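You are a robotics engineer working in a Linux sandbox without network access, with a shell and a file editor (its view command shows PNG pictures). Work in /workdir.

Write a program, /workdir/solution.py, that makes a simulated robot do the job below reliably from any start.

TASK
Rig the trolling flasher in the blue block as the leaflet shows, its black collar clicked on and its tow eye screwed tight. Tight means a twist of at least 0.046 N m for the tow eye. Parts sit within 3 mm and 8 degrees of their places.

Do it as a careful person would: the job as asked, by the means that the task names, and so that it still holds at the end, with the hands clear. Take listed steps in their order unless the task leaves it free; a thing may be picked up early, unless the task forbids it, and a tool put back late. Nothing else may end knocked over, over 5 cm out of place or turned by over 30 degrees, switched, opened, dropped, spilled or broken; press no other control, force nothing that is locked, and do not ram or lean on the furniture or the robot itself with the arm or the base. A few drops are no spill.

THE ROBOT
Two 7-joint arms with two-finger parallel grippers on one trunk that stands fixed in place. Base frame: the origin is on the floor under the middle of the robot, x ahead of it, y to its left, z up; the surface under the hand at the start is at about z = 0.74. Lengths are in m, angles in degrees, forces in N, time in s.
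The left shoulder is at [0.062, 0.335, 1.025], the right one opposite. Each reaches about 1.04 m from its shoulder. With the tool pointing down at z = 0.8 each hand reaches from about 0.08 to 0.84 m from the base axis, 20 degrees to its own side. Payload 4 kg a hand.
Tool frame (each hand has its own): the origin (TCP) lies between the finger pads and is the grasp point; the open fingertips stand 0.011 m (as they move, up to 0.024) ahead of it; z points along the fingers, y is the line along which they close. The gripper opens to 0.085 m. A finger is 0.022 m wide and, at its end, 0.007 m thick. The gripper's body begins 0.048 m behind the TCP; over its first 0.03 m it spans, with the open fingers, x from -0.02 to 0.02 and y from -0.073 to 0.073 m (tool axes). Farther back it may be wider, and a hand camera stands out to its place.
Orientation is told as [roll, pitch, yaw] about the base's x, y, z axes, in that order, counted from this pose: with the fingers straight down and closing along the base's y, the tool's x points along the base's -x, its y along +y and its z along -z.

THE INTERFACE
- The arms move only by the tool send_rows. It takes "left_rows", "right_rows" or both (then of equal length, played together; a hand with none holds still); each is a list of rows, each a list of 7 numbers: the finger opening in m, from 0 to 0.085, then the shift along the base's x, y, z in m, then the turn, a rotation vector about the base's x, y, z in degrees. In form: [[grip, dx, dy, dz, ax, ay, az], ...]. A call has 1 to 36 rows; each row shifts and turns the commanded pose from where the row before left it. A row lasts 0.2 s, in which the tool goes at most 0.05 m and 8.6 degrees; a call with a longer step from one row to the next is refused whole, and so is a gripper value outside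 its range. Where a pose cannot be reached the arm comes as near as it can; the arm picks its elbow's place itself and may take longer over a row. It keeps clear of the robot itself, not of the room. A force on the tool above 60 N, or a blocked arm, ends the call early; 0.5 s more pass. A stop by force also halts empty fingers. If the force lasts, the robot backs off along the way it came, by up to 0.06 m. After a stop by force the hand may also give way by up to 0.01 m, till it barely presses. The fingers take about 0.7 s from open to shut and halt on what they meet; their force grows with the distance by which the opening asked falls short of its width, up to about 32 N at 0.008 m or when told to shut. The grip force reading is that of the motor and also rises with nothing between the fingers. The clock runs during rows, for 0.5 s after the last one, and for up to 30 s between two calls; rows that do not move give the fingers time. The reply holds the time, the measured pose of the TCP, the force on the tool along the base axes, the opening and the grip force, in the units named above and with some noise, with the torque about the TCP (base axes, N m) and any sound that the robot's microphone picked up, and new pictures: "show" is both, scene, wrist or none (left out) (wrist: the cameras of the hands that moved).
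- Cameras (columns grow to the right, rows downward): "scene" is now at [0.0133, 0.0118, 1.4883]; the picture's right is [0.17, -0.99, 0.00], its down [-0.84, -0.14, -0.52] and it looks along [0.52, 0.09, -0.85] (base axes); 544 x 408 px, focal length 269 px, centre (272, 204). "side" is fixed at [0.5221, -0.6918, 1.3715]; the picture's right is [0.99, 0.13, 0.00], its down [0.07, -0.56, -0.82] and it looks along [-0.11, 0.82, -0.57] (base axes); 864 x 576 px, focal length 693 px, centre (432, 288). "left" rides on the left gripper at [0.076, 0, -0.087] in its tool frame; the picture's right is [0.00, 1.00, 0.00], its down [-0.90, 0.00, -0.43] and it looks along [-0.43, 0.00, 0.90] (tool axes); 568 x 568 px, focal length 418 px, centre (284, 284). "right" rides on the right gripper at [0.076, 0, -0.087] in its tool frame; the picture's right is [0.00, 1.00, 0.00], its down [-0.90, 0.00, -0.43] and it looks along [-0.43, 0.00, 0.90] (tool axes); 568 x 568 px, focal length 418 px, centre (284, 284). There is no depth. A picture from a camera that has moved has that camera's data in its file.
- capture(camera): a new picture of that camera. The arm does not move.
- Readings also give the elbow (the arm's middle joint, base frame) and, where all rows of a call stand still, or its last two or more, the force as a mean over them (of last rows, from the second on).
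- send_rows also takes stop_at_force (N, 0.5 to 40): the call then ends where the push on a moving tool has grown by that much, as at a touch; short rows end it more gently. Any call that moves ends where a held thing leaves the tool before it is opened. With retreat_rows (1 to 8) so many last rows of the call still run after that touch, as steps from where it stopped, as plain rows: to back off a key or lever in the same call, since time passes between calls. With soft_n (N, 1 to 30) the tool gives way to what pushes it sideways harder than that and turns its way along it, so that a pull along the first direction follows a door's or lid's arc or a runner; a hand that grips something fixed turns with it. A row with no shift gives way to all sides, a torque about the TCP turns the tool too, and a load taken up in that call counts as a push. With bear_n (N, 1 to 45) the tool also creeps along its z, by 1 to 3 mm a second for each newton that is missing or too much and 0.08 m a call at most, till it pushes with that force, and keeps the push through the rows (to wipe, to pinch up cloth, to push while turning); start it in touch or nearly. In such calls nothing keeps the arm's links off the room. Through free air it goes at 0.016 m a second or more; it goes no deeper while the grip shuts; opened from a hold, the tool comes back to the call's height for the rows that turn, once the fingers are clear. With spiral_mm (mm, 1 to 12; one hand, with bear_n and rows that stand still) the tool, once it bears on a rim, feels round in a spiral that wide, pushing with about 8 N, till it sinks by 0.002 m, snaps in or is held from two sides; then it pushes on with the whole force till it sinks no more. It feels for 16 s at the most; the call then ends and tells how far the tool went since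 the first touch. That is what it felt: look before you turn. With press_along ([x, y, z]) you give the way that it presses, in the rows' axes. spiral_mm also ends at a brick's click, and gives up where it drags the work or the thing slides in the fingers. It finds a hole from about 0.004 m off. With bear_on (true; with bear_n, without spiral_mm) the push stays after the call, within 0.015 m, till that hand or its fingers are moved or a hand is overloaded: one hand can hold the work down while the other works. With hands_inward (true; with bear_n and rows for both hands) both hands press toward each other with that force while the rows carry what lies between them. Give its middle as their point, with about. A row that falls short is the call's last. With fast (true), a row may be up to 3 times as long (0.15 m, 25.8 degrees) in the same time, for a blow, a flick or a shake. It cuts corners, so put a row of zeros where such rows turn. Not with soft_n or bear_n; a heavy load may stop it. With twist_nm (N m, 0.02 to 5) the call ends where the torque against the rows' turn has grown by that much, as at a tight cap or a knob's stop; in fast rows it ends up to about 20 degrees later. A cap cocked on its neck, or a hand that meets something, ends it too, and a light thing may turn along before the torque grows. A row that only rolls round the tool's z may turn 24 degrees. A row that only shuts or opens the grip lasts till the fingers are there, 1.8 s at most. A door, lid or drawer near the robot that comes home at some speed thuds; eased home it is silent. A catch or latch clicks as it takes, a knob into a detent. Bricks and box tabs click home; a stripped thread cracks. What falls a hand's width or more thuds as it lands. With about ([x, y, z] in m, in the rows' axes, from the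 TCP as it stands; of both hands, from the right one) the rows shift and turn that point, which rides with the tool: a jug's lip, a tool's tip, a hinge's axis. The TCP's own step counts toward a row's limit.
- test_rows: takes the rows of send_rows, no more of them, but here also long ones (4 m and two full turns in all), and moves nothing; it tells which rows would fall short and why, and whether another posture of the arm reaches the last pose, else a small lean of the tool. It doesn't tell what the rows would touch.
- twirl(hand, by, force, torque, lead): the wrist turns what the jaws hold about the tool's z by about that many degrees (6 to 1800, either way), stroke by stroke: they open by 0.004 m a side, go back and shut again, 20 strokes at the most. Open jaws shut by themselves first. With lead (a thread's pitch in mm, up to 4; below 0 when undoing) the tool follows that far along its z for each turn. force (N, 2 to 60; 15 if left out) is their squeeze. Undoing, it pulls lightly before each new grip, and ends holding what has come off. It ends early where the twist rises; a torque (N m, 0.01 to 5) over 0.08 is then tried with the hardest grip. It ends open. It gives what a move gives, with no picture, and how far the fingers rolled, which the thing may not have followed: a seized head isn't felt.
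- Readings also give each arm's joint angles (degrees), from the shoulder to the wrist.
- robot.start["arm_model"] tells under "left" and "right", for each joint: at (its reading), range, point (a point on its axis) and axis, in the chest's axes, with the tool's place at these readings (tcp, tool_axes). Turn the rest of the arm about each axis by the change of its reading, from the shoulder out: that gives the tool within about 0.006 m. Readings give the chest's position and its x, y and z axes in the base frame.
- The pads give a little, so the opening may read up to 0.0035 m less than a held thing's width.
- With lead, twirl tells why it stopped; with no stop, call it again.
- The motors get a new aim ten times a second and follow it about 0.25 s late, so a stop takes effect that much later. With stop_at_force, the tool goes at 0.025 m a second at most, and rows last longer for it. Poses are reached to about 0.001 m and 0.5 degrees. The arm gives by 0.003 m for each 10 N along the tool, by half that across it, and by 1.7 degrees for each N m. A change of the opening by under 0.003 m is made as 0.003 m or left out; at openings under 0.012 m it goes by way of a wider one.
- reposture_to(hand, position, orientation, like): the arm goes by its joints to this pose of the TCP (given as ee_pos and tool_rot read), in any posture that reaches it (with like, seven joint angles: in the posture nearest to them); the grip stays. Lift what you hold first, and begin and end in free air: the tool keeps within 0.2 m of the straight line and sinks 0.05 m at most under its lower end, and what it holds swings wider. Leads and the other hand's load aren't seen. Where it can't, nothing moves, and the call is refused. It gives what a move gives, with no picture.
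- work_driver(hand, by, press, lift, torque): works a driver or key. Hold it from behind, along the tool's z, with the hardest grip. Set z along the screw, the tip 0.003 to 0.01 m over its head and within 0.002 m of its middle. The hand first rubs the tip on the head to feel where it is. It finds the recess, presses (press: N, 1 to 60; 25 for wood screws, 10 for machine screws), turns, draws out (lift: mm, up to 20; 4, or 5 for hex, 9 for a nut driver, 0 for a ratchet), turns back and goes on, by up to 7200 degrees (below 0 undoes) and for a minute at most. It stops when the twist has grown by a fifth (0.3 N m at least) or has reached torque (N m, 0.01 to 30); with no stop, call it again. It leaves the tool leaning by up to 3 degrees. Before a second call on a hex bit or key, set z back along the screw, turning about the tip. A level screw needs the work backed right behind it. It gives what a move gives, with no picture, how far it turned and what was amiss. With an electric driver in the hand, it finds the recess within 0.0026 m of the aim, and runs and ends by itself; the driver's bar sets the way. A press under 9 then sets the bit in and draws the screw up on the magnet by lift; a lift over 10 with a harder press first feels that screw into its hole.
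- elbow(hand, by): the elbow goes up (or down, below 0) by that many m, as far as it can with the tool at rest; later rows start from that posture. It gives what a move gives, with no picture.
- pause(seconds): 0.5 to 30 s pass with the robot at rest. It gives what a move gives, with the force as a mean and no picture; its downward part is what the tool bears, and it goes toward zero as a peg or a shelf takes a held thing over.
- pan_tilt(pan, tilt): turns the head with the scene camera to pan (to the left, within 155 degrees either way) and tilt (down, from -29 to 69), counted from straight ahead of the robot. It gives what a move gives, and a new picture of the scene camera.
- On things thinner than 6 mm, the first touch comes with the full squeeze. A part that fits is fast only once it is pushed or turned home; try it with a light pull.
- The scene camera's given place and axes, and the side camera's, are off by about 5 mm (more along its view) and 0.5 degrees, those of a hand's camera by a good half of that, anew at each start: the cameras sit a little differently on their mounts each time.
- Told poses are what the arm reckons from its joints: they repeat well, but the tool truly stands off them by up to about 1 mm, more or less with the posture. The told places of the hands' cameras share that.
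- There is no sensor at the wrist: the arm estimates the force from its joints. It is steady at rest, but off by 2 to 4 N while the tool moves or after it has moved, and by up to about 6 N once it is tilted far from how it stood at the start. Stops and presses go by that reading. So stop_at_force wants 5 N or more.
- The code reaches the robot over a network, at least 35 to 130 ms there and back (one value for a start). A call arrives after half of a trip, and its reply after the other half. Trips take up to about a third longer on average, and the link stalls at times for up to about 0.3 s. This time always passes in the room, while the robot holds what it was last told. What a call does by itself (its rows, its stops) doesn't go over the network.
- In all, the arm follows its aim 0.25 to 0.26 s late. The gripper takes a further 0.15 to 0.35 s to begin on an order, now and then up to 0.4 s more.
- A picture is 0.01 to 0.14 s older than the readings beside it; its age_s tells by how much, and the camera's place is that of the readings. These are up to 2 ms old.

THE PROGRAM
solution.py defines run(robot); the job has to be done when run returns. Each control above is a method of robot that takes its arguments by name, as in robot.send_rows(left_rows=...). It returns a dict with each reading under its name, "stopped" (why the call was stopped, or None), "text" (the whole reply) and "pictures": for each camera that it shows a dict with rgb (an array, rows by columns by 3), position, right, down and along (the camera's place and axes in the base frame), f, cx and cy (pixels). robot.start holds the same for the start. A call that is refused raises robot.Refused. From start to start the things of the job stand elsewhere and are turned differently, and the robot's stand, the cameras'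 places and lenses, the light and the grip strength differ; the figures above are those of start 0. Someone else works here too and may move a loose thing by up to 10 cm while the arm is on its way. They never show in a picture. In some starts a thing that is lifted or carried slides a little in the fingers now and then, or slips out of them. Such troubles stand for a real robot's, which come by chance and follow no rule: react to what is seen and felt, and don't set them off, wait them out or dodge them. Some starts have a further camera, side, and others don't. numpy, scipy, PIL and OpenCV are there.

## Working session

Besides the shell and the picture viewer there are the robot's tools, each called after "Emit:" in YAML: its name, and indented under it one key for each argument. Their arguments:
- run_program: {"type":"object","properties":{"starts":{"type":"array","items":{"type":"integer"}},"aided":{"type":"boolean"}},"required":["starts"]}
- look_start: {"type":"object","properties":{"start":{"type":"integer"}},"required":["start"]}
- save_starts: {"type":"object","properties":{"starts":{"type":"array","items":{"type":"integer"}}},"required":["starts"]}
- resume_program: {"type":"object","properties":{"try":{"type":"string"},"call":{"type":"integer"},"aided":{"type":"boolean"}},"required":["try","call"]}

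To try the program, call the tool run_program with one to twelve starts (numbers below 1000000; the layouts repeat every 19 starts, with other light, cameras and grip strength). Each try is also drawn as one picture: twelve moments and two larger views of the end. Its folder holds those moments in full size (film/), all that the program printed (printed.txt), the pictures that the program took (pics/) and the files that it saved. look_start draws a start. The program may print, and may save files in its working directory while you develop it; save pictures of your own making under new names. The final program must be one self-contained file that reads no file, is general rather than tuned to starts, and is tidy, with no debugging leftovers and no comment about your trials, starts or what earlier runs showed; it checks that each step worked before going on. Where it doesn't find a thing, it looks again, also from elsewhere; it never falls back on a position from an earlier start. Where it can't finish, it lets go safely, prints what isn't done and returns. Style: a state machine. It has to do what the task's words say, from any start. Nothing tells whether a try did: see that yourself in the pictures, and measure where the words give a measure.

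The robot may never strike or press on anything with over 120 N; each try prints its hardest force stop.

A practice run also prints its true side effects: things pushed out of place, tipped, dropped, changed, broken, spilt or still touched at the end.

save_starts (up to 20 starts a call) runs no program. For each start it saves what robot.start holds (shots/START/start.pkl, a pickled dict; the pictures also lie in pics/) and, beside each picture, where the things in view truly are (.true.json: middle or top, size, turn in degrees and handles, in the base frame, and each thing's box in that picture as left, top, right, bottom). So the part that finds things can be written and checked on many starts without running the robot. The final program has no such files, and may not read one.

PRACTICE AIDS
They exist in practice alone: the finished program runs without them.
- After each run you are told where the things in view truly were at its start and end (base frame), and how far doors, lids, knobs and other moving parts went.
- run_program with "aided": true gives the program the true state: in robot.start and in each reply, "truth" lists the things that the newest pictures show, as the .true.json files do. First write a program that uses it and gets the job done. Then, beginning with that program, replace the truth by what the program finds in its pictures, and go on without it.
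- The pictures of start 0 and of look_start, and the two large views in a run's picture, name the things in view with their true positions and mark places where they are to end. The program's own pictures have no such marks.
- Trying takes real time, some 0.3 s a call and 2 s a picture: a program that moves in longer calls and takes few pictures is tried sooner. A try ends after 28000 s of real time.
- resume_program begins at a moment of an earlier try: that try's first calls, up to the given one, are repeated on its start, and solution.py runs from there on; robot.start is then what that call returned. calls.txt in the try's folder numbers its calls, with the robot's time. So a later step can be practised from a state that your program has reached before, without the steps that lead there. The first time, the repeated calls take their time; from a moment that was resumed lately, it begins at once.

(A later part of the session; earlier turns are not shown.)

```bash
cd /workdir; wc -l src/*.py; ls dev runs | head -200
```

```text
   135 src/a_geom.py
   329 src/b_arm.py
   352 src/c_shapes.py
   191 src/d_world.py
   303 src/e2_survey.py
   174 src/e_motion.py
   120 src/f_grasp.py
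  1007 src/g_job.py
  2611 total
dev:
bak
bench0.st
bench1.st
bench10.st
bench11.st
bench12.st
bench13.st
bench14.st
bench15.st
bench16.st
bench17.st
bench18.st
bench2.st
bench3.st
bench4.st
bench5.st
bench6.st
bench7.st
bench8.st
bench9.st
collect.py
d20.py
d21.py
d23.py
dbg.py
drive.py
drop43.st
drop44.st
drop46.st
drop48.st
drop49.st
drop51.st
drop53.st
drop56.st
e1.py
e2.py
e3.py
e4.py
e5.py
e6.py
e7.py
env.py
kd.py
kin.py
kinflat.py
kinhem.py
kinlib.py
kinsim.py
lib0.py
mont.py
mv.py
replan.py
show.py
sub.py
tclose.py
teye.py
teye2.py
tflat.py
tgrasp.py
theld.py
theld_new.py
tr.py
tri.py
trotor.py
trotor2.py
trotor3.py
tsurvey.py
v0.py

runs:
002_start0
003_start0
004_start0
005_start0
006_start0
007_start0
008_start0
009_start0
010_start0
011_start0
012_start0
013_start0
014_start0
015_start0
016_start0
016_start3
016_start6
016_start7
017_start0
017_start1
017_start10
017_start11
017_start2
017_start3
017_start4
017_start5
017_start6
017_start7
017_start8
017_start9
018_start12
018_start13
018_start14
018_start15
018_start16
018_start17
018_start18
019_start19
019_start20
019_start21
019_start22
019_start23
019_start24
019_start25
019_start26
019_start27
019_start28
019_start29
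019_start30
020_start31
020_start32
020_start33
020_start34
020_start35
020_start36
020_start37
020_start38
020_start39
020_start40
020_start41
020_start42
021_start43
021_start44
021_start46
021_start48
021_start49
021_start51
021_start53
021_start56
022_start57
022_start58
022_start59
022_start60
022_start61
022_start62
022_start63
022_start64
022_start65
022_start66
022_start67
022_start68
023_start69
023_start70
023_start71
023_start72
023_start73
023_start74
023_start75
023_start76
023_start77
023_start78
023_start79
023_start80
```

```bash
cd /workdir; kill -- -$(cat /tmp/bash_jobs.1000/bf20893d4b64/pid); sed -n 1,520p src/g_job.py
```

```text
# ---------------------------------------------------------------- the job

ORDER = ["shaft", "keel weight", "green bead", "star bush", "disc star", "collar", "red bead", "leaf carrier", "core tube",
         "leaf", "leaf", "leaf", "leaf", "leaf hood", "red bead", "nose cone", "green bead", "tow eye"]
TAB_DEPTH = 18.5 * MM
LEAF_SEAT = np.array([22, 0, 3]) * MM
OVERHANG = 14 * MM  # of a flat part's middle, when it leans off the board
CRAMPED = 0.1  # from the shaft, where the hand has no room once the star is on
TRIES = 7  # for each step
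TIGHT = 0.07  # N m; 0.046 are asked for
PITCH = 0.7  # mm
PLAIN = 0.22  # how plainly a picture has to show a part on the rig


class Rigger(Mover):
    """The job as a state machine: each state does one thing, checks it, and returns the next state."""

    def __init__(self, robot):
        super().__init__(robot)
        self.part = self.grasp = self.arm = None
        self.block = self.shaft = self.side = None
        self.sweeps = self.troubles = self.handlings = 0
        self.clicked = self.felt = self.square = False
        self.misleading, self.useless = [], []

    def run(self):
        state = self.get_bearings
        while state:
            try:
                state = state()
            except (Trouble, self.robot.Refused) as trouble:
                print("Step %d: %s." % (len(self.rig) + 1, trouble))
                self.troubles += 1
                state = self.recover if self.troubles < TRIES else self.finish
            checkpoint(self, state)

    @property
    def rig(self):
        return self.bench.rig if self.bench else []

    def rigged(self, shape):
        return [thing for thing in self.rig if thing.shape is shape]

    # ------------------------------------------------------------ looking round

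    def get_bearings(self):
        """Finds the hands' cameras and the board. Till it is surveyed, all that is low over the board counts as taken."""
        pictures = self.robot.start["pictures"]
        self.bench = Bench(find_board(fixed_view(pictures["scene"])))
        self.bench.fixtures = [Body(BOARD, self.bench.board.shifted(UP * 0.18))]
        for arm in self.arms:
            arm.mount, share = find_mount(pictures[arm.name])
            log(arm, "mount %.2f" % share)
        return self.survey

    def survey(self):
        """Finds all the parts that are not yet on the rig; if one is missing, with a second set of pictures."""
        if self.arm and self.arm.load:
            return self.place()
        views = []
        for _ in range(2):
            views += self.sweep(self.sweeps)
            self.sweeps += 1
            if views and self.find_things(views):
                break
        return self.next_part

    def find_things(self, views):
        """Puts what the pictures show on the bench, and tells whether that is all and beyond doubt."""
        first, bench = self.block is None, self.bench
        if first:
            board = best_move(BOARD, bench.board, views, shifts(*LEVEL * 0.03))
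            bench = Bench(fit(BOARD, board, views, [0.01, 0.01, 0.0001], [0.01, 0.01, 2])[0])
        search = Search(bench, views, bench.board([0.06, 0, 0]), np.array([0.3, 0.56]), 2 * MM, self.misleading)
        search.explain(*bench.rig, *[body for body in bench.fixtures if body.shape in (LEAFLET, STANDS[LEAFLET])])
        bench.loose = [thing for thing in bench.loose if self.still_there(search, thing)]
        search.explain(*bench.loose)
        needed, complete = ORDER[len(bench.rig):] + ["leaflet", "block"] * first, True
        for kind in KINDS.values():
            for _ in range(needed.count(kind.name) - sum(thing.kind is kind for thing in bench.loose)):
                thing, quality = search.find_anywhere(kind) if first else self.find_lost(search, kind)
                note("survey", thing, None, quality, views if kind.shape is EYE or not first else [])
                complete &= quality > kind.sure
                if quality > (1 if first else 0.6) * kind.sure:
                    (bench.loose if kind.name in ORDER else bench.fixtures).append(thing)
                    search.explain(thing)
                    if first and kind.shape in STANDS and thing.stands:
                        bench.fixtures.append(Body(STANDS[kind.shape], thing.pose))
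                        search.explain(bench.fixtures[-1])
            if kind.shape is LEAFLET:
                search.explain_room()
        blocks = [body for body in bench.fixtures if body.shape is BLOCK]
        if blocks and (complete or self.sweeps > 1):
            self.bench, self.block = bench, blocks[0]
        return complete

    @staticmethod
    def still_there(search, thing):
        quality, pose = search.rate(thing.kind, thing.pose)
        note("kept", thing, None, quality, [])
        thing.measured = False
        return quality > thing.kind.sure and norm(pose(thing.shape.middle) - thing.middle) < 0.006

    def stands(self, shape):
        return [body for body in self.bench.fixtures if body.shape is STANDS[shape]]

    def free_stands(self, shape):
        loads = [arm.load for arm in self.arms]
        taken = [thing.pose.p for thing in self.bench.loose if thing.perched and thing not in loads]
        return [stand for stand in self.stands(shape) if all(norm(place - stand.pose.p) > 0.015 for place in taken)]

    def find_lost(self, search, kind):
        """A part that is not where it was, and how well it fits the pictures. A leaf may be back in the rack."""
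        options = [search.find_anywhere(kind, fallen=True)]
        for stand in self.free_stands(LEAF) if kind.shape is LEAF else ():
            quality, pose = search.rate(kind, stand.pose)
            options.append((Thing(kind, pose), quality))
        return max(options, key=lambda option: option[1])

    def find_again(self, thing, views):
        """A closer measure of a thing that should be in these pictures; None if it is not."""
        kind, prior = thing.kind, thing.pose
        if thing.perched:
            rough = best_move(kind.shape, prior, views, shifts(*LEVEL * 0.006))
            pose, quality = fit(kind.shape, rough, views, [0.003, 0.003, 0.001], [1, 1, 4], pivot=UP * kind.hold)
        elif kind.shape is SHAFT:
            pose, quality = fit_fallen_shaft(prior, views)
        else:
            search = Search(self.bench, views, thing.middle, kind.shape.radius + 0.02, MM)
            search.explain(*[body for body in self.bench.bodies(thing) if body.cloud[:, 2].max() > thing.middle[2] + 0.015 or not kind.perch])
            found, quality = search.find(kind, thing.fallen, [prior])
            pose = found.pose
            if kind.shape is LEAF:
                pose = read_leaf(pose, views)
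        note("located", Thing(kind, pose), prior, quality, views)
        return pose if quality > (0.5 if thing.perched else 0.8 * kind.sure) else None

    # ------------------------------------------------------------ choosing and taking

    def next_part(self):
        """Picks the part that is due. Before the star makes the rig wide, what lies close round it is cleared away."""
        if len(self.rig) == len(ORDER):
            return self.check_rig
        loose = sorted(self.bench.loose, key=lambda thing: self.from_block(thing.middle) * (-1 if thing.perched else 1))
        due = [thing for thing in loose if self.is_due(thing)]
        if not due:
            raise Trouble("the %s is not to be seen" % ORDER[len(self.rig)])
        if due[0].shape is STAR and self.troubles < 3:
            due = [thing for thing in loose if self.from_block(thing.middle) < CRAMPED and not thing.kind.perch] or due
        self.part = due[self.troubles // 3 % len(due)]
        return self.approach

    def is_due(self, thing):
        return thing.kind.name == ORDER[len(self.rig)]

    def from_block(self, point):
        return norm((point - self.block.pose.p)[:2])

    def strain(self, arm, pose):
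        """How awkward a pose is for an arm."""
        wrist = arm.chain.wrist(pose)
        az, tilt = hand_angles(pose.R)
        askew = abs(wrap(az - azimuth(wrist)))
        straight = max(0, 30 - askew) / 10 * (tilt > 40)
        crossed = max(0, -(wrist + arm.chain.shoulder)[1] * np.sign(arm.chain.shoulder[1]) - 0.03) / 0.05
        return (max(0, askew - 70) / (20 if tilt > 25 else 50) + straight + crossed + max(0, norm(wrist) - 0.63) / 0.02
                + max(0, 0.36 - norm(wrist)) / 0.02 + max(0, 0.2 - (wrist + arm.chain.shoulder)[0]) / 0.03)

    def effort(self, arm, pose):
        """The strain of a pose, and the bother of turning the hand to it or of changing hands."""
        return self.strain(arm, pose) + (angle_between(pose.R, arm.aim.R) / 90 if arm is self.arm else 3)

    def grasps(self, part):
        """The arms and grasps that can take a part, the best first; once it is measured, rather those at hand.

        A fallen leaf that cannot be brought to the rack may still be taken, to be laid down elsewhere.
        """
        bench = self.bench
        cloud, options = np.concatenate([bench.cloud(self.part), bench.rim_near(part)]), []
        for grasp in grasps_of(part, bench.floor(part.middle)):
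            pose = grasp.pose @ grasp.tool
            if bench.headroom(pose, hand_boxes(grasp.opening)) < (0.8 if part.flat else -0.5) * MM:
                continue
            for grasp.opening, bother in ((grasp.opening, 0), (grasp.width + 0.006, 12)):
                boxes = hand_boxes(grasp.opening)
                gap = min(bench.room(pose.shifted(grasp.way_off * z), boxes, cloud) for z in (0, 0.012, 0.025, 0.045, 0.07))
                if gap > 1.0 * MM:
                    cost = grasp.cost + bother + max(0, 0.012 - gap) / 0.002 + max(0, 0.004 - gap) / 0.0005
                    options += [(cost + self.effort(arm, pose) - 3 * self.at_hand(arm, pose), arm, grasp) for arm in self.arms]
                    break
        spare = []
        for _, arm, grasp in sorted(options, key=lambda option: option[0]):
            pose = grasp.pose @ grasp.tool
            if self.leads_on(arm, grasp):
                if self.reaches(arm, pose.shifted(grasp.way_off * 0.08), pose):
                    yield arm, grasp
            elif part.flat:
                spare.append((arm, grasp, pose))
        yield from ((arm, grasp) for arm, grasp, pose in spare if self.reaches(arm, pose.shifted(grasp.way_off * 0.08), pose))

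    def at_hand(self, arm, pose):
        return self.part.measured and arm is self.arm and angle_between(pose.R, arm.aim.R) < 20

    def leads_on(self, arm, grasp):
        """Whether the arm can go on with a grasp: to a stand, to the block, or to the shaft from straight above."""
        if not grasp.final:
            return not self.part.flat or any(self.ways_back(arm, grasp.tool.inverse(), grasp.width))
        if self.part.shape is SHAFT:
            return any(self.reaches(arm, *poses) for poses in self.ways_to_block(arm, grasp.tool.inverse()))
        if self.part.shape not in (EYE, LEAF):
            return True
        return norm(arm.chain.wrist(Pose(self.shaft.pose(UP * (SHAFT.height + 0.04)), hand(0, 0)))) < 0.715

    def approach(self):
        """Goes over the part and measures it closely; if that calls for another grasp, goes there anew."""
        part = self.part
        self.handlings += 1
        if self.handlings % 20 == 0:
            raise Trouble("the %s does not come to lie as it should" % part.kind.name)
        for arm, grasp in itertools.islice(self.grasps(part), 20):
            if self.at_hand(arm, grasp.pose @ grasp.tool):
                self.grasp = grasp
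                return self.take
            if self.inspect(arm, grasp.pose @ grasp.tool, grasp.pose(grasp.spot)):
                return self.approach
        for aside in (0, 0.045, 0.08) * (not part.measured):
            spot = part.middle + UP * 0.015 + aside * heading(azimuth(part.middle - self.block.pose.p))
            views = [(arm, Pose(spot, hand(az, tilt))) for arm in self.arms for az in range(-180, 180, 30) for tilt in (10, 40)]
            for arm, pose in sorted(views, key=lambda view: self.effort(*view) + lean(-view[1].axis) / 20):
                if self.inspect(arm, pose, part.middle):
                    return self.approach
        if part.measured and not part.perched and self.bench.inset(part.middle) > -0.02 * part.flat:
            return self.slide_part
        raise Trouble("there is no way to take the %s" % part.kind.name)

    def looks_over(self, pose, lowest):
        """Openings, each with two poses over a pose of the hand, in which it touches nothing and its camera sees the part."""
        cloud, narrow = self.bench.cloud(), min(OPEN, 2 * self.part.shape.radius + 0.02)
        for rise, (opening, first, second) in itertools.product(
                lowest + np.arange(0, 0.1, 0.02), ((OPEN, 0.028, -0.02), (narrow, 0.04, 0), (narrow, -0.04, 0), (narrow, 0, 0))):
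            looks = [pose.shifted(UP * (rise + z) + side * pose.R[:, 1]) for z, side in ((0.03, first), (0.01, second))]
            path, boxes = spread([*looks, pose.shifted(UP * (rise + 0.01))]), hand_boxes(opening)
            if all(self.bench.room(each, boxes, cloud) > 0.005 for each in path):
                yield opening, looks

    def inspect(self, arm, pose, spot):
        """Measures the part from two places over a pose of the hand, and tells whether the arm got there."""
        part = self.part
        lowest = max(0.02, part.cloud[:, 2].max() - spot[2] + 0.012)
        for arm.grip, looks in itertools.islice(self.looks_over(pose, lowest), 3):
            if self.reaches(arm, *looks, pose):
                if arm.grip < arm.opening - 0.005:
                    arm.move(rest=3)
                if self.go(arm, looks[0], [looks[1], pose]):
                    break
        else:
            return False
        self.arm = arm
        pose = self.find_again(part, [arm.look(), arm.look(looks[1])])
        if not pose:
            self.bench.forget(part)
            self.misleading.append(part.middle)
            raise Trouble("the %s is not where it was" % part.kind.name)
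        for stand in self.stands(part.shape) if part.perched else ():
            if norm(stand.pose.p - part.pose.p) < 0.015:
                stand.pose = pose
        part.measured, part.pose = norm(pose(part.shape.middle) - part.middle) < 0.012, pose
        return True

    def take(self):
        arm, part, grasp = self.arm, self.part, self.grasp
        part.pose = grasp.pose
        pose, up = part.pose @ grasp.tool, grasp.way_off
        arm.grip = grasp.opening
        arm.move(pose.shifted(up * (arm.aim.p[2] - pose.p[2])), rest=2)
        arm.settle(pose.shifted(up * (0.026 if part.flat else 0.016)), grasp.pinch, rise=6 * MM)
        if not arm.slide(up * ((pose.p - arm.pose.p) @ up), step=0.003, stop_at_force=10) and arm.pose.p[2] > pose.p[2] + 2.5 * MM:
            raise Trouble("the fingers met something beside the %s" % part.kind.name)
        arm.set_grip(0.0, rest=3)
        log(arm, "shut", pose)
        if not max(-0.004, -grasp.width / 2) < arm.opening - grasp.width < 0.003:
            arm.set_grip(max(arm.opening + 0.006, grasp.opening), rest=3)
            raise Trouble("the %s is not between the fingers" % part.kind.name)
        held = arm.pose.inverse() @ part.pose
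        arm.load, arm.held, arm.width = part, held.shifted([0, -held(grasp.spot)[1], 0]), arm.opening
        self.check_hold([arm.look(arm.aim.shifted(up * 0.01), arm.aim.shifted(up * 0.045), step=0.012)])
        return self.place()

    def place(self):
        """The state that puts the held part in its place, or down if it is not yet due or needs another grip."""
        if not (self.grasp.final and self.is_due(self.part)):
            return self.lay_aside()
        return {SHAFT: self.stand_shaft, LEAF: self.slot_leaf, EYE: self.start_eye}.get(self.part.shape, self.thread)

    def check_hold(self, views):
        """Measures how the part sits between the fingers, where it may have slid."""
        arm, shape, spot = self.arm, self.part.shape, self.grasp.spot
        if self.part.kind.perch:
            return
        views, prior = [view.in_hand() for view in views], arm.held
        arm.held, share = fit(shape, prior, views, [0.001, 0.0003, 0.001], [1, 3, 1], reaches=(5, 3, 2, 2), pivot=spot)
        across = np.cross([0, 1, 0], unit(prior(spot) - arm.mount.p))
        slid = best_move(shape, prior, views, np.array([[*across * 0.005, 0, 0, 0], [0, 0, 0, 0, 0.35, 0]]), spot)
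        slid, slid_share = fit(shape, slid, views, [0.002, 0.0003, 0.002], [1, 5, 1], reaches=(5, 3, 2, 2), pivot=spot)
        note("slid", Thing(self.part.kind, slid), prior, slid_share, [])
        if slid_share > share + 0.08:
            arm.held, share = slid, slid_share
        note("held", Thing(self.part.kind, arm.held), prior, share, views)

    def check_rim_hold(self, view):
        """Measures how a leaf sits when held by its rim: it can slide along itself and swing about the pads."""
        arm, views = self.arm, [view.in_hand(self.arm.held)]
        rough = best_move(LEAF, Pose(), views, np.array([[0, 0, 0.008, 0, 0, 0], [0, 0, 0, 0.3, 0, 0]]))
        pose, share = fit(LEAF, rough, views, [0.0003, 0.0003, 0.002], [4, 1, 1])
        note("held", Thing(self.part.kind, arm.held @ pose), arm.held, share, [view.in_hand()])
        arm.held = arm.held @ pose

    def let_go(self, pose):
        """Opens the fingers on the part where it now stands."""
        arm = self.arm
        arm.load, arm.lost, self.part.pose, self.part.measured = None, None, pose, False
        arm.set_grip(spread_for(arm.width), rest=3)

    def free_spots(self, least=0.02):
        """Bare places on the board, with the gap that the part would leave there to the nearest thing."""
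        grid = np.mgrid[-1:1.01:0.1, -1:1.01:0.05].reshape(2, -1).T * (self.bench.half - 0.035)
        spots, cloud = self.bench.board(np.c_[grid, np.zeros(len(grid))]), self.bench.cloud(self.part)
        gaps = cKDTree(cloud[:, :2]).query(spots[:, :2])[0] - self.part.shape.radius
        return [(spot, gap) for spot, gap in zip(spots, gaps) if gap > least and self.from_block(spot) > 1.4 * CRAMPED]

    def set_down(self):
        """Puts a part on a bare spot: upright if the hand can turn it so, else on its side."""
        arm, part = self.arm, self.part
        boxes, cloud = hand_boxes(spread_for(arm.width)), self.bench.cloud(part)
        _, over_origin, stands = landing(part.kind, arm.held, arm.width)
        options = []
        for spot, gap in self.free_spots():
            for az in azimuth(spot - arm.chain.shoulder) + np.array([0, 50, -50, 90, -90]):
                pose = Pose(at_height(spot, BOARD_Z), spin(az)) @ over_origin
                cost = self.effort(arm, pose) + max(0, 0.06 - gap) / 0.008 + abs(spot[1] - self.bench.board.p[1]) / 0.15
                options.append((cost + max(0, 0.06 - self.bench.inset(spot)) / 0.02, pose))
        for _, pose in sorted(options, key=lambda option: option[0])[:600]:
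            if min(self.bench.room(pose.shifted(UP * z), boxes, cloud) for z in (0, 0.03, 0.06)) > 0.012:
                if self.reaches(arm, pose.shifted(UP * 0.08), pose) and self.go(arm, pose.shifted(UP * 0.03), [pose]):
                    break
        else:
            raise Trouble("there is no room to set the %s down" % part.kind.name)
        arm.move(pose.shifted(UP * 0.008), step=0.01)
        self.lower(0.009, step=0.001, force=6)
        log(arm, "set down", pose)
        landed = arm.pose @ arm.held
        axes = swing(landed.axis, UP) @ landed.R if stands else landed.R
        self.let_go(part.shape.resting(axes, landed(part.shape.middle), BOARD_Z))
        part.fallen = True
        arm.slide(UP * (part.shape.height + 0.02), step=0.012)
        return self.approach if self.is_due(part) else self.next_part

    def ways_back(self, arm, held, width):
        """The places on the free stands to which the arm can bring a part that it holds so, the easiest first.

        There are none for a fallen leaf that is held by its faces: it was too steep to tell which way round it is.
        """
        shape, boxes, cloud, options = self.part.shape, hand_boxes(spread_for(width)), self.bench.cloud(self.part), []
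        stands = [] if self.part.flat and width < 0.01 else self.free_stands(shape)
        for stand, angle in itertools.product(stands, range(0, 360, 30 if shape is STAR else 180)):
            place = stand.pose @ Pose(R=spin(angle))
            goal = place @ held.inverse()
            gap = self.bench.headroom(goal, boxes)
            gap = min([gap] + [self.bench.room(goal.shifted(UP * z), boxes, cloud) for z in (0, 0.025, 0.05) if gap > 0])
            if gap > 3 * MM:
                options.append((self.strain(arm, goal) + max(0, 0.015 - gap) / 0.003, place, goal))
        for _, place, goal in sorted(options, key=lambda option: option[0]):
            if self.reaches(arm, goal.shifted(UP * 0.08), goal):
                yield place

    def put_back(self):
        """Puts a leaf, the star or the shaft on its stand, from where it can be taken with the right grip."""
        arm, part = self.arm, self.part
        for place in self.ways_back(arm, arm.held, arm.width):
            goal = place @ arm.held.inverse()
            if self.go(arm, goal.shifted(UP * 0.04), [goal]):
                break
        else:
            return self.set_down
        if not self.grasp.final:
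            self.check_rim_hold(arm.look())
        if part.shape is not LEAF:
            arm.settle(place.shifted(UP * 0.014) @ arm.held.inverse(), arm.held.p, rise=6 * MM)
            self.lower(0.015, step=0.0012, force=6)
            log(arm, "back")
        elif not self.sink_leaf(place):
            raise Trouble("the leaf does not go into the rack")
        self.let_go(place)
        part.fallen = part.shape is not LEAF
        arm.slide(UP * 0.03 - (0.03 * arm.aim.axis if part.shape is LEAF else 0), step=0.008)
        return self.approach

    def lower(self, distance, down=-UP, step=0.0015, force=7):
        """Lowers the held part till it meets something, and tells where its foot is then."""
        self.arm.slide(down * distance, step=step, stop_at_force=force)
        return self.arm.pose(self.arm.held.p)

    def count_in(self):
        """Takes the part as done."""
        self.bench.forget(self.part)
        self.rig.append(self.part)
        self.troubles, self.handlings, self.misleading, self.useless = 0, 0, [], []
        return self.next_part

    # ------------------------------------------------------------ a part that lies flat or is hemmed in

    def edge_places(self):
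        """Turns and shifts after which a flat part leans off the board, a leaf with its foot down; the nearest first.

        The board's near edge is left out, as the table ends close behind it.
        """
        part, bench, options = self.part, self.bench, []
        for point in bench.rim[3::7]:
            out = bench.outward(point)
            angle = wrap(out - azimuth(-part.pose.axis)) if part.shape is LEAF else wrap(out - part.pose.yaw, 90)
            shift = (point + OVERHANG * heading(out) - part.middle) * [1, 1, 0]
            if norm(shift) < 0.006:
                self.useless.append(point)
            if abs(wrap(out - bench.board.yaw)) < 135 and bench.inset(point - 0.05 * heading(out)) > 0.049:
                options.append((norm(shift) / 0.05 + abs(angle) / 30, point, (angle, shift)))
        for _, point, goal in sorted(options, key=lambda option: option[0]):
            there = Thing(part.kind, bench.settled(part.shape, slide_path(part.middle, goal, goal)[-1] @ part.pose), True)
            if self.untried(point) and cKDTree(bench.cloud(part)).query(there.cloud)[0].min() > 0.012:
                if any(self.leads_on(*best) for best in itertools.islice(self.grasps(there), 1)):
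                    yield goal

    def untried(self, place):
        return all(norm(place - each) > 0.035 for each in self.useless)

    def slides(self):
        """Turns and shifts that bring the part on, the best first.

        A flat one goes over the edge once it lies square before it, and else to a bare spot on the way there;
        it turns only while it travels. Failing that, a part goes away from what hems it in.
        """
        part, cloud, rim = self.part, self.bench.cloud(self.part), self.part.cloud
        low = part.middle[2] + 2.5 * MM if part.flat else rim[:, 2].min() - 3 * MM
        plan, beside = Plan(part.shape, part.pose), cloud[(cloud[:, 2] > low) & (cloud[:, 2] < rim[:, 2].max() + 0.012)]

        def gaps(start, end):
            return np.array([plan.outside(move.local(beside)).min(initial=0.03) for move in slide_path(part.middle, start, end, 0.008)])

        def free(start, end):
            gap = gaps(start, end)
            return np.all(gap > np.minimum(gap[0] - 2 * MM + 0.2 * MM * np.arange(len(gap)), 4 * MM))

        here, options, spots = (0, np.zeros(3)), [], [spot for spot, _ in self.free_spots(-0.02)[::2] if self.untried(spot)]
        for goal in itertools.islice(self.edge_places(), 8 * (part.flat and np.ptp(rim[:, 2]) < 0.03)):
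            if abs(goal[0]) < 18 and norm(goal[1]) < 0.12 and free(here, goal):
                yield goal
            for spot, share in itertools.product(spots, (1, 0)):
                shift = (spot - part.middle) * [1, 1, 0]
                angle = share * np.clip(goal[0], -norm(shift) / MM, norm(shift) / MM)
                cost = norm(shift) / 0.1 + max(0, norm(goal[1] - shift) - 0.07) / 0.03 + abs(goal[0] - angle) / 15
                options.append((cost, (angle, shift), goal))
        vias = (via for _, via, goal in sorted(options, key=lambda option: option[0]) if free(here, via) and free(via, goal))
        yield from itertools.islice(vias, 100)
        for nudge in sorted([(0, shift) for shift in circle(36) * 0.05], key=lambda nudge: -gaps(here, nudge).mean()):
            if self.bench.inset(part.middle + nudge[1]) > 0.025 and self.untried(part.middle + nudge[1]):
                if gaps(here, nudge).min() > gaps(here, here)[0] - 3 * MM or free(here, nudge):
                    yield nudge

    def fingertips_on(self, moves, opening):
        """Arms and paths of the hand with which the fingertips can lead the part through moves, the best first.

        One fingertip at least stays over the board.
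        """
        part, options = self.part, []
        top = at_height(part.middle, part.cloud[norm((part.cloud - part.middle)[:, :2]) < opening / 2 + 0.008, 2].max())
        cloud, boxes = self.bench.cloud(part), hand_boxes(opening)
        cloud = cloud[cloud[:, 2] > top[2] + 2.5 * MM * part.flat]
        sides = azimuth(part.pose.axis) + np.array([90, -90]) if part.shape is LEAF else part.pose.yaw + np.arange(0, 360, 15)
        for az, tilt in itertools.product(sides, (0, 12, -12, 25, -25, 38, -38, 50, 62)):
            start = pinching(top, hand(az, tilt), np.array([-np.sign(tilt) * PAD_HALF, 0, fingertip(opening)]))
            path, tips = [move @ start for move in moves], top + np.outer([1, -1], heading(az + 90) * opening / 2)
            if min(self.bench.inset(move(tips)).max() for move in moves) > 0.003:
                if all(self.bench.room(pose, boxes, cloud) > 2 * MM for pose in [start.shifted(UP * 0.03), *path]):
                    options += [(self.effort(arm, start) + self.strain(arm, path[-1]) + abs(tilt) / 10, arm, path) for arm in self.arms]
        return [option[1:] for option in sorted(options, key=lambda option: option[0])]

    def slide_part(self):
        """Slides a part that cannot be taken where it is under the fingertips; failing that, takes its neighbour away."""
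        part = self.part
        if self.bench.inset(part.middle) > 0.03:
            self.useless.append(part.middle)
        for slide, opening in ((slide, opening) for slide in self.slides() for opening in (0.048,) * part.flat + (0.004,)):
            moves = slide_path(part.middle, (0, np.zeros(3)), slide)
            for arm, path in self.fingertips_on(moves, opening):
                if self.reaches(arm, path[0].shifted(UP * 0.06), *path):
                    arm.set_grip(opening, rest=3)
                    if self.go(arm, path[0].shifted(UP * 0.03), path):
                        self.arm = arm
                        self.lead(path)
                        part.pose, part.measured = self.bench.settled(part.shape, moves[-1] @ part.pose), False
                        return self.approach
        near = [thing for thing in self.bench.loose if thing is not part and not thing.kind.perch and norm(thing.middle - part.middle) < 0.17]
        if not near:
            raise Trouble("there is no way to slide the %s" % part.kind.name)
        self.part, self.useless = min(near, key=lambda thing: norm(thing.middle - part.middle)), []
        return self.approach

    def lead(self, path):
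        """Sets the fingertips down at the start of a path and leads them along it under a light push."""
        arm = self.arm
        arm.settle(path[0].shifted(UP * 0.008))
        arm.slide(-UP * 0.022, step=0.0012, stop_at_force=6)
        log(arm, "touch", path[0])
        arm.press(8, -UP)
        for first in range(1, len(path), 7):
            poses = [Pose(at_height(pose.p, arm.aim.p[2]), pose.R) for pose in path[first:first + 7]]
            arm.press(8, -UP, *poses, rest=0, turn_step=1.5)
            log(arm, "led", poses[-1])
        arm.slide(UP * 0.012, step=0.0015)
```

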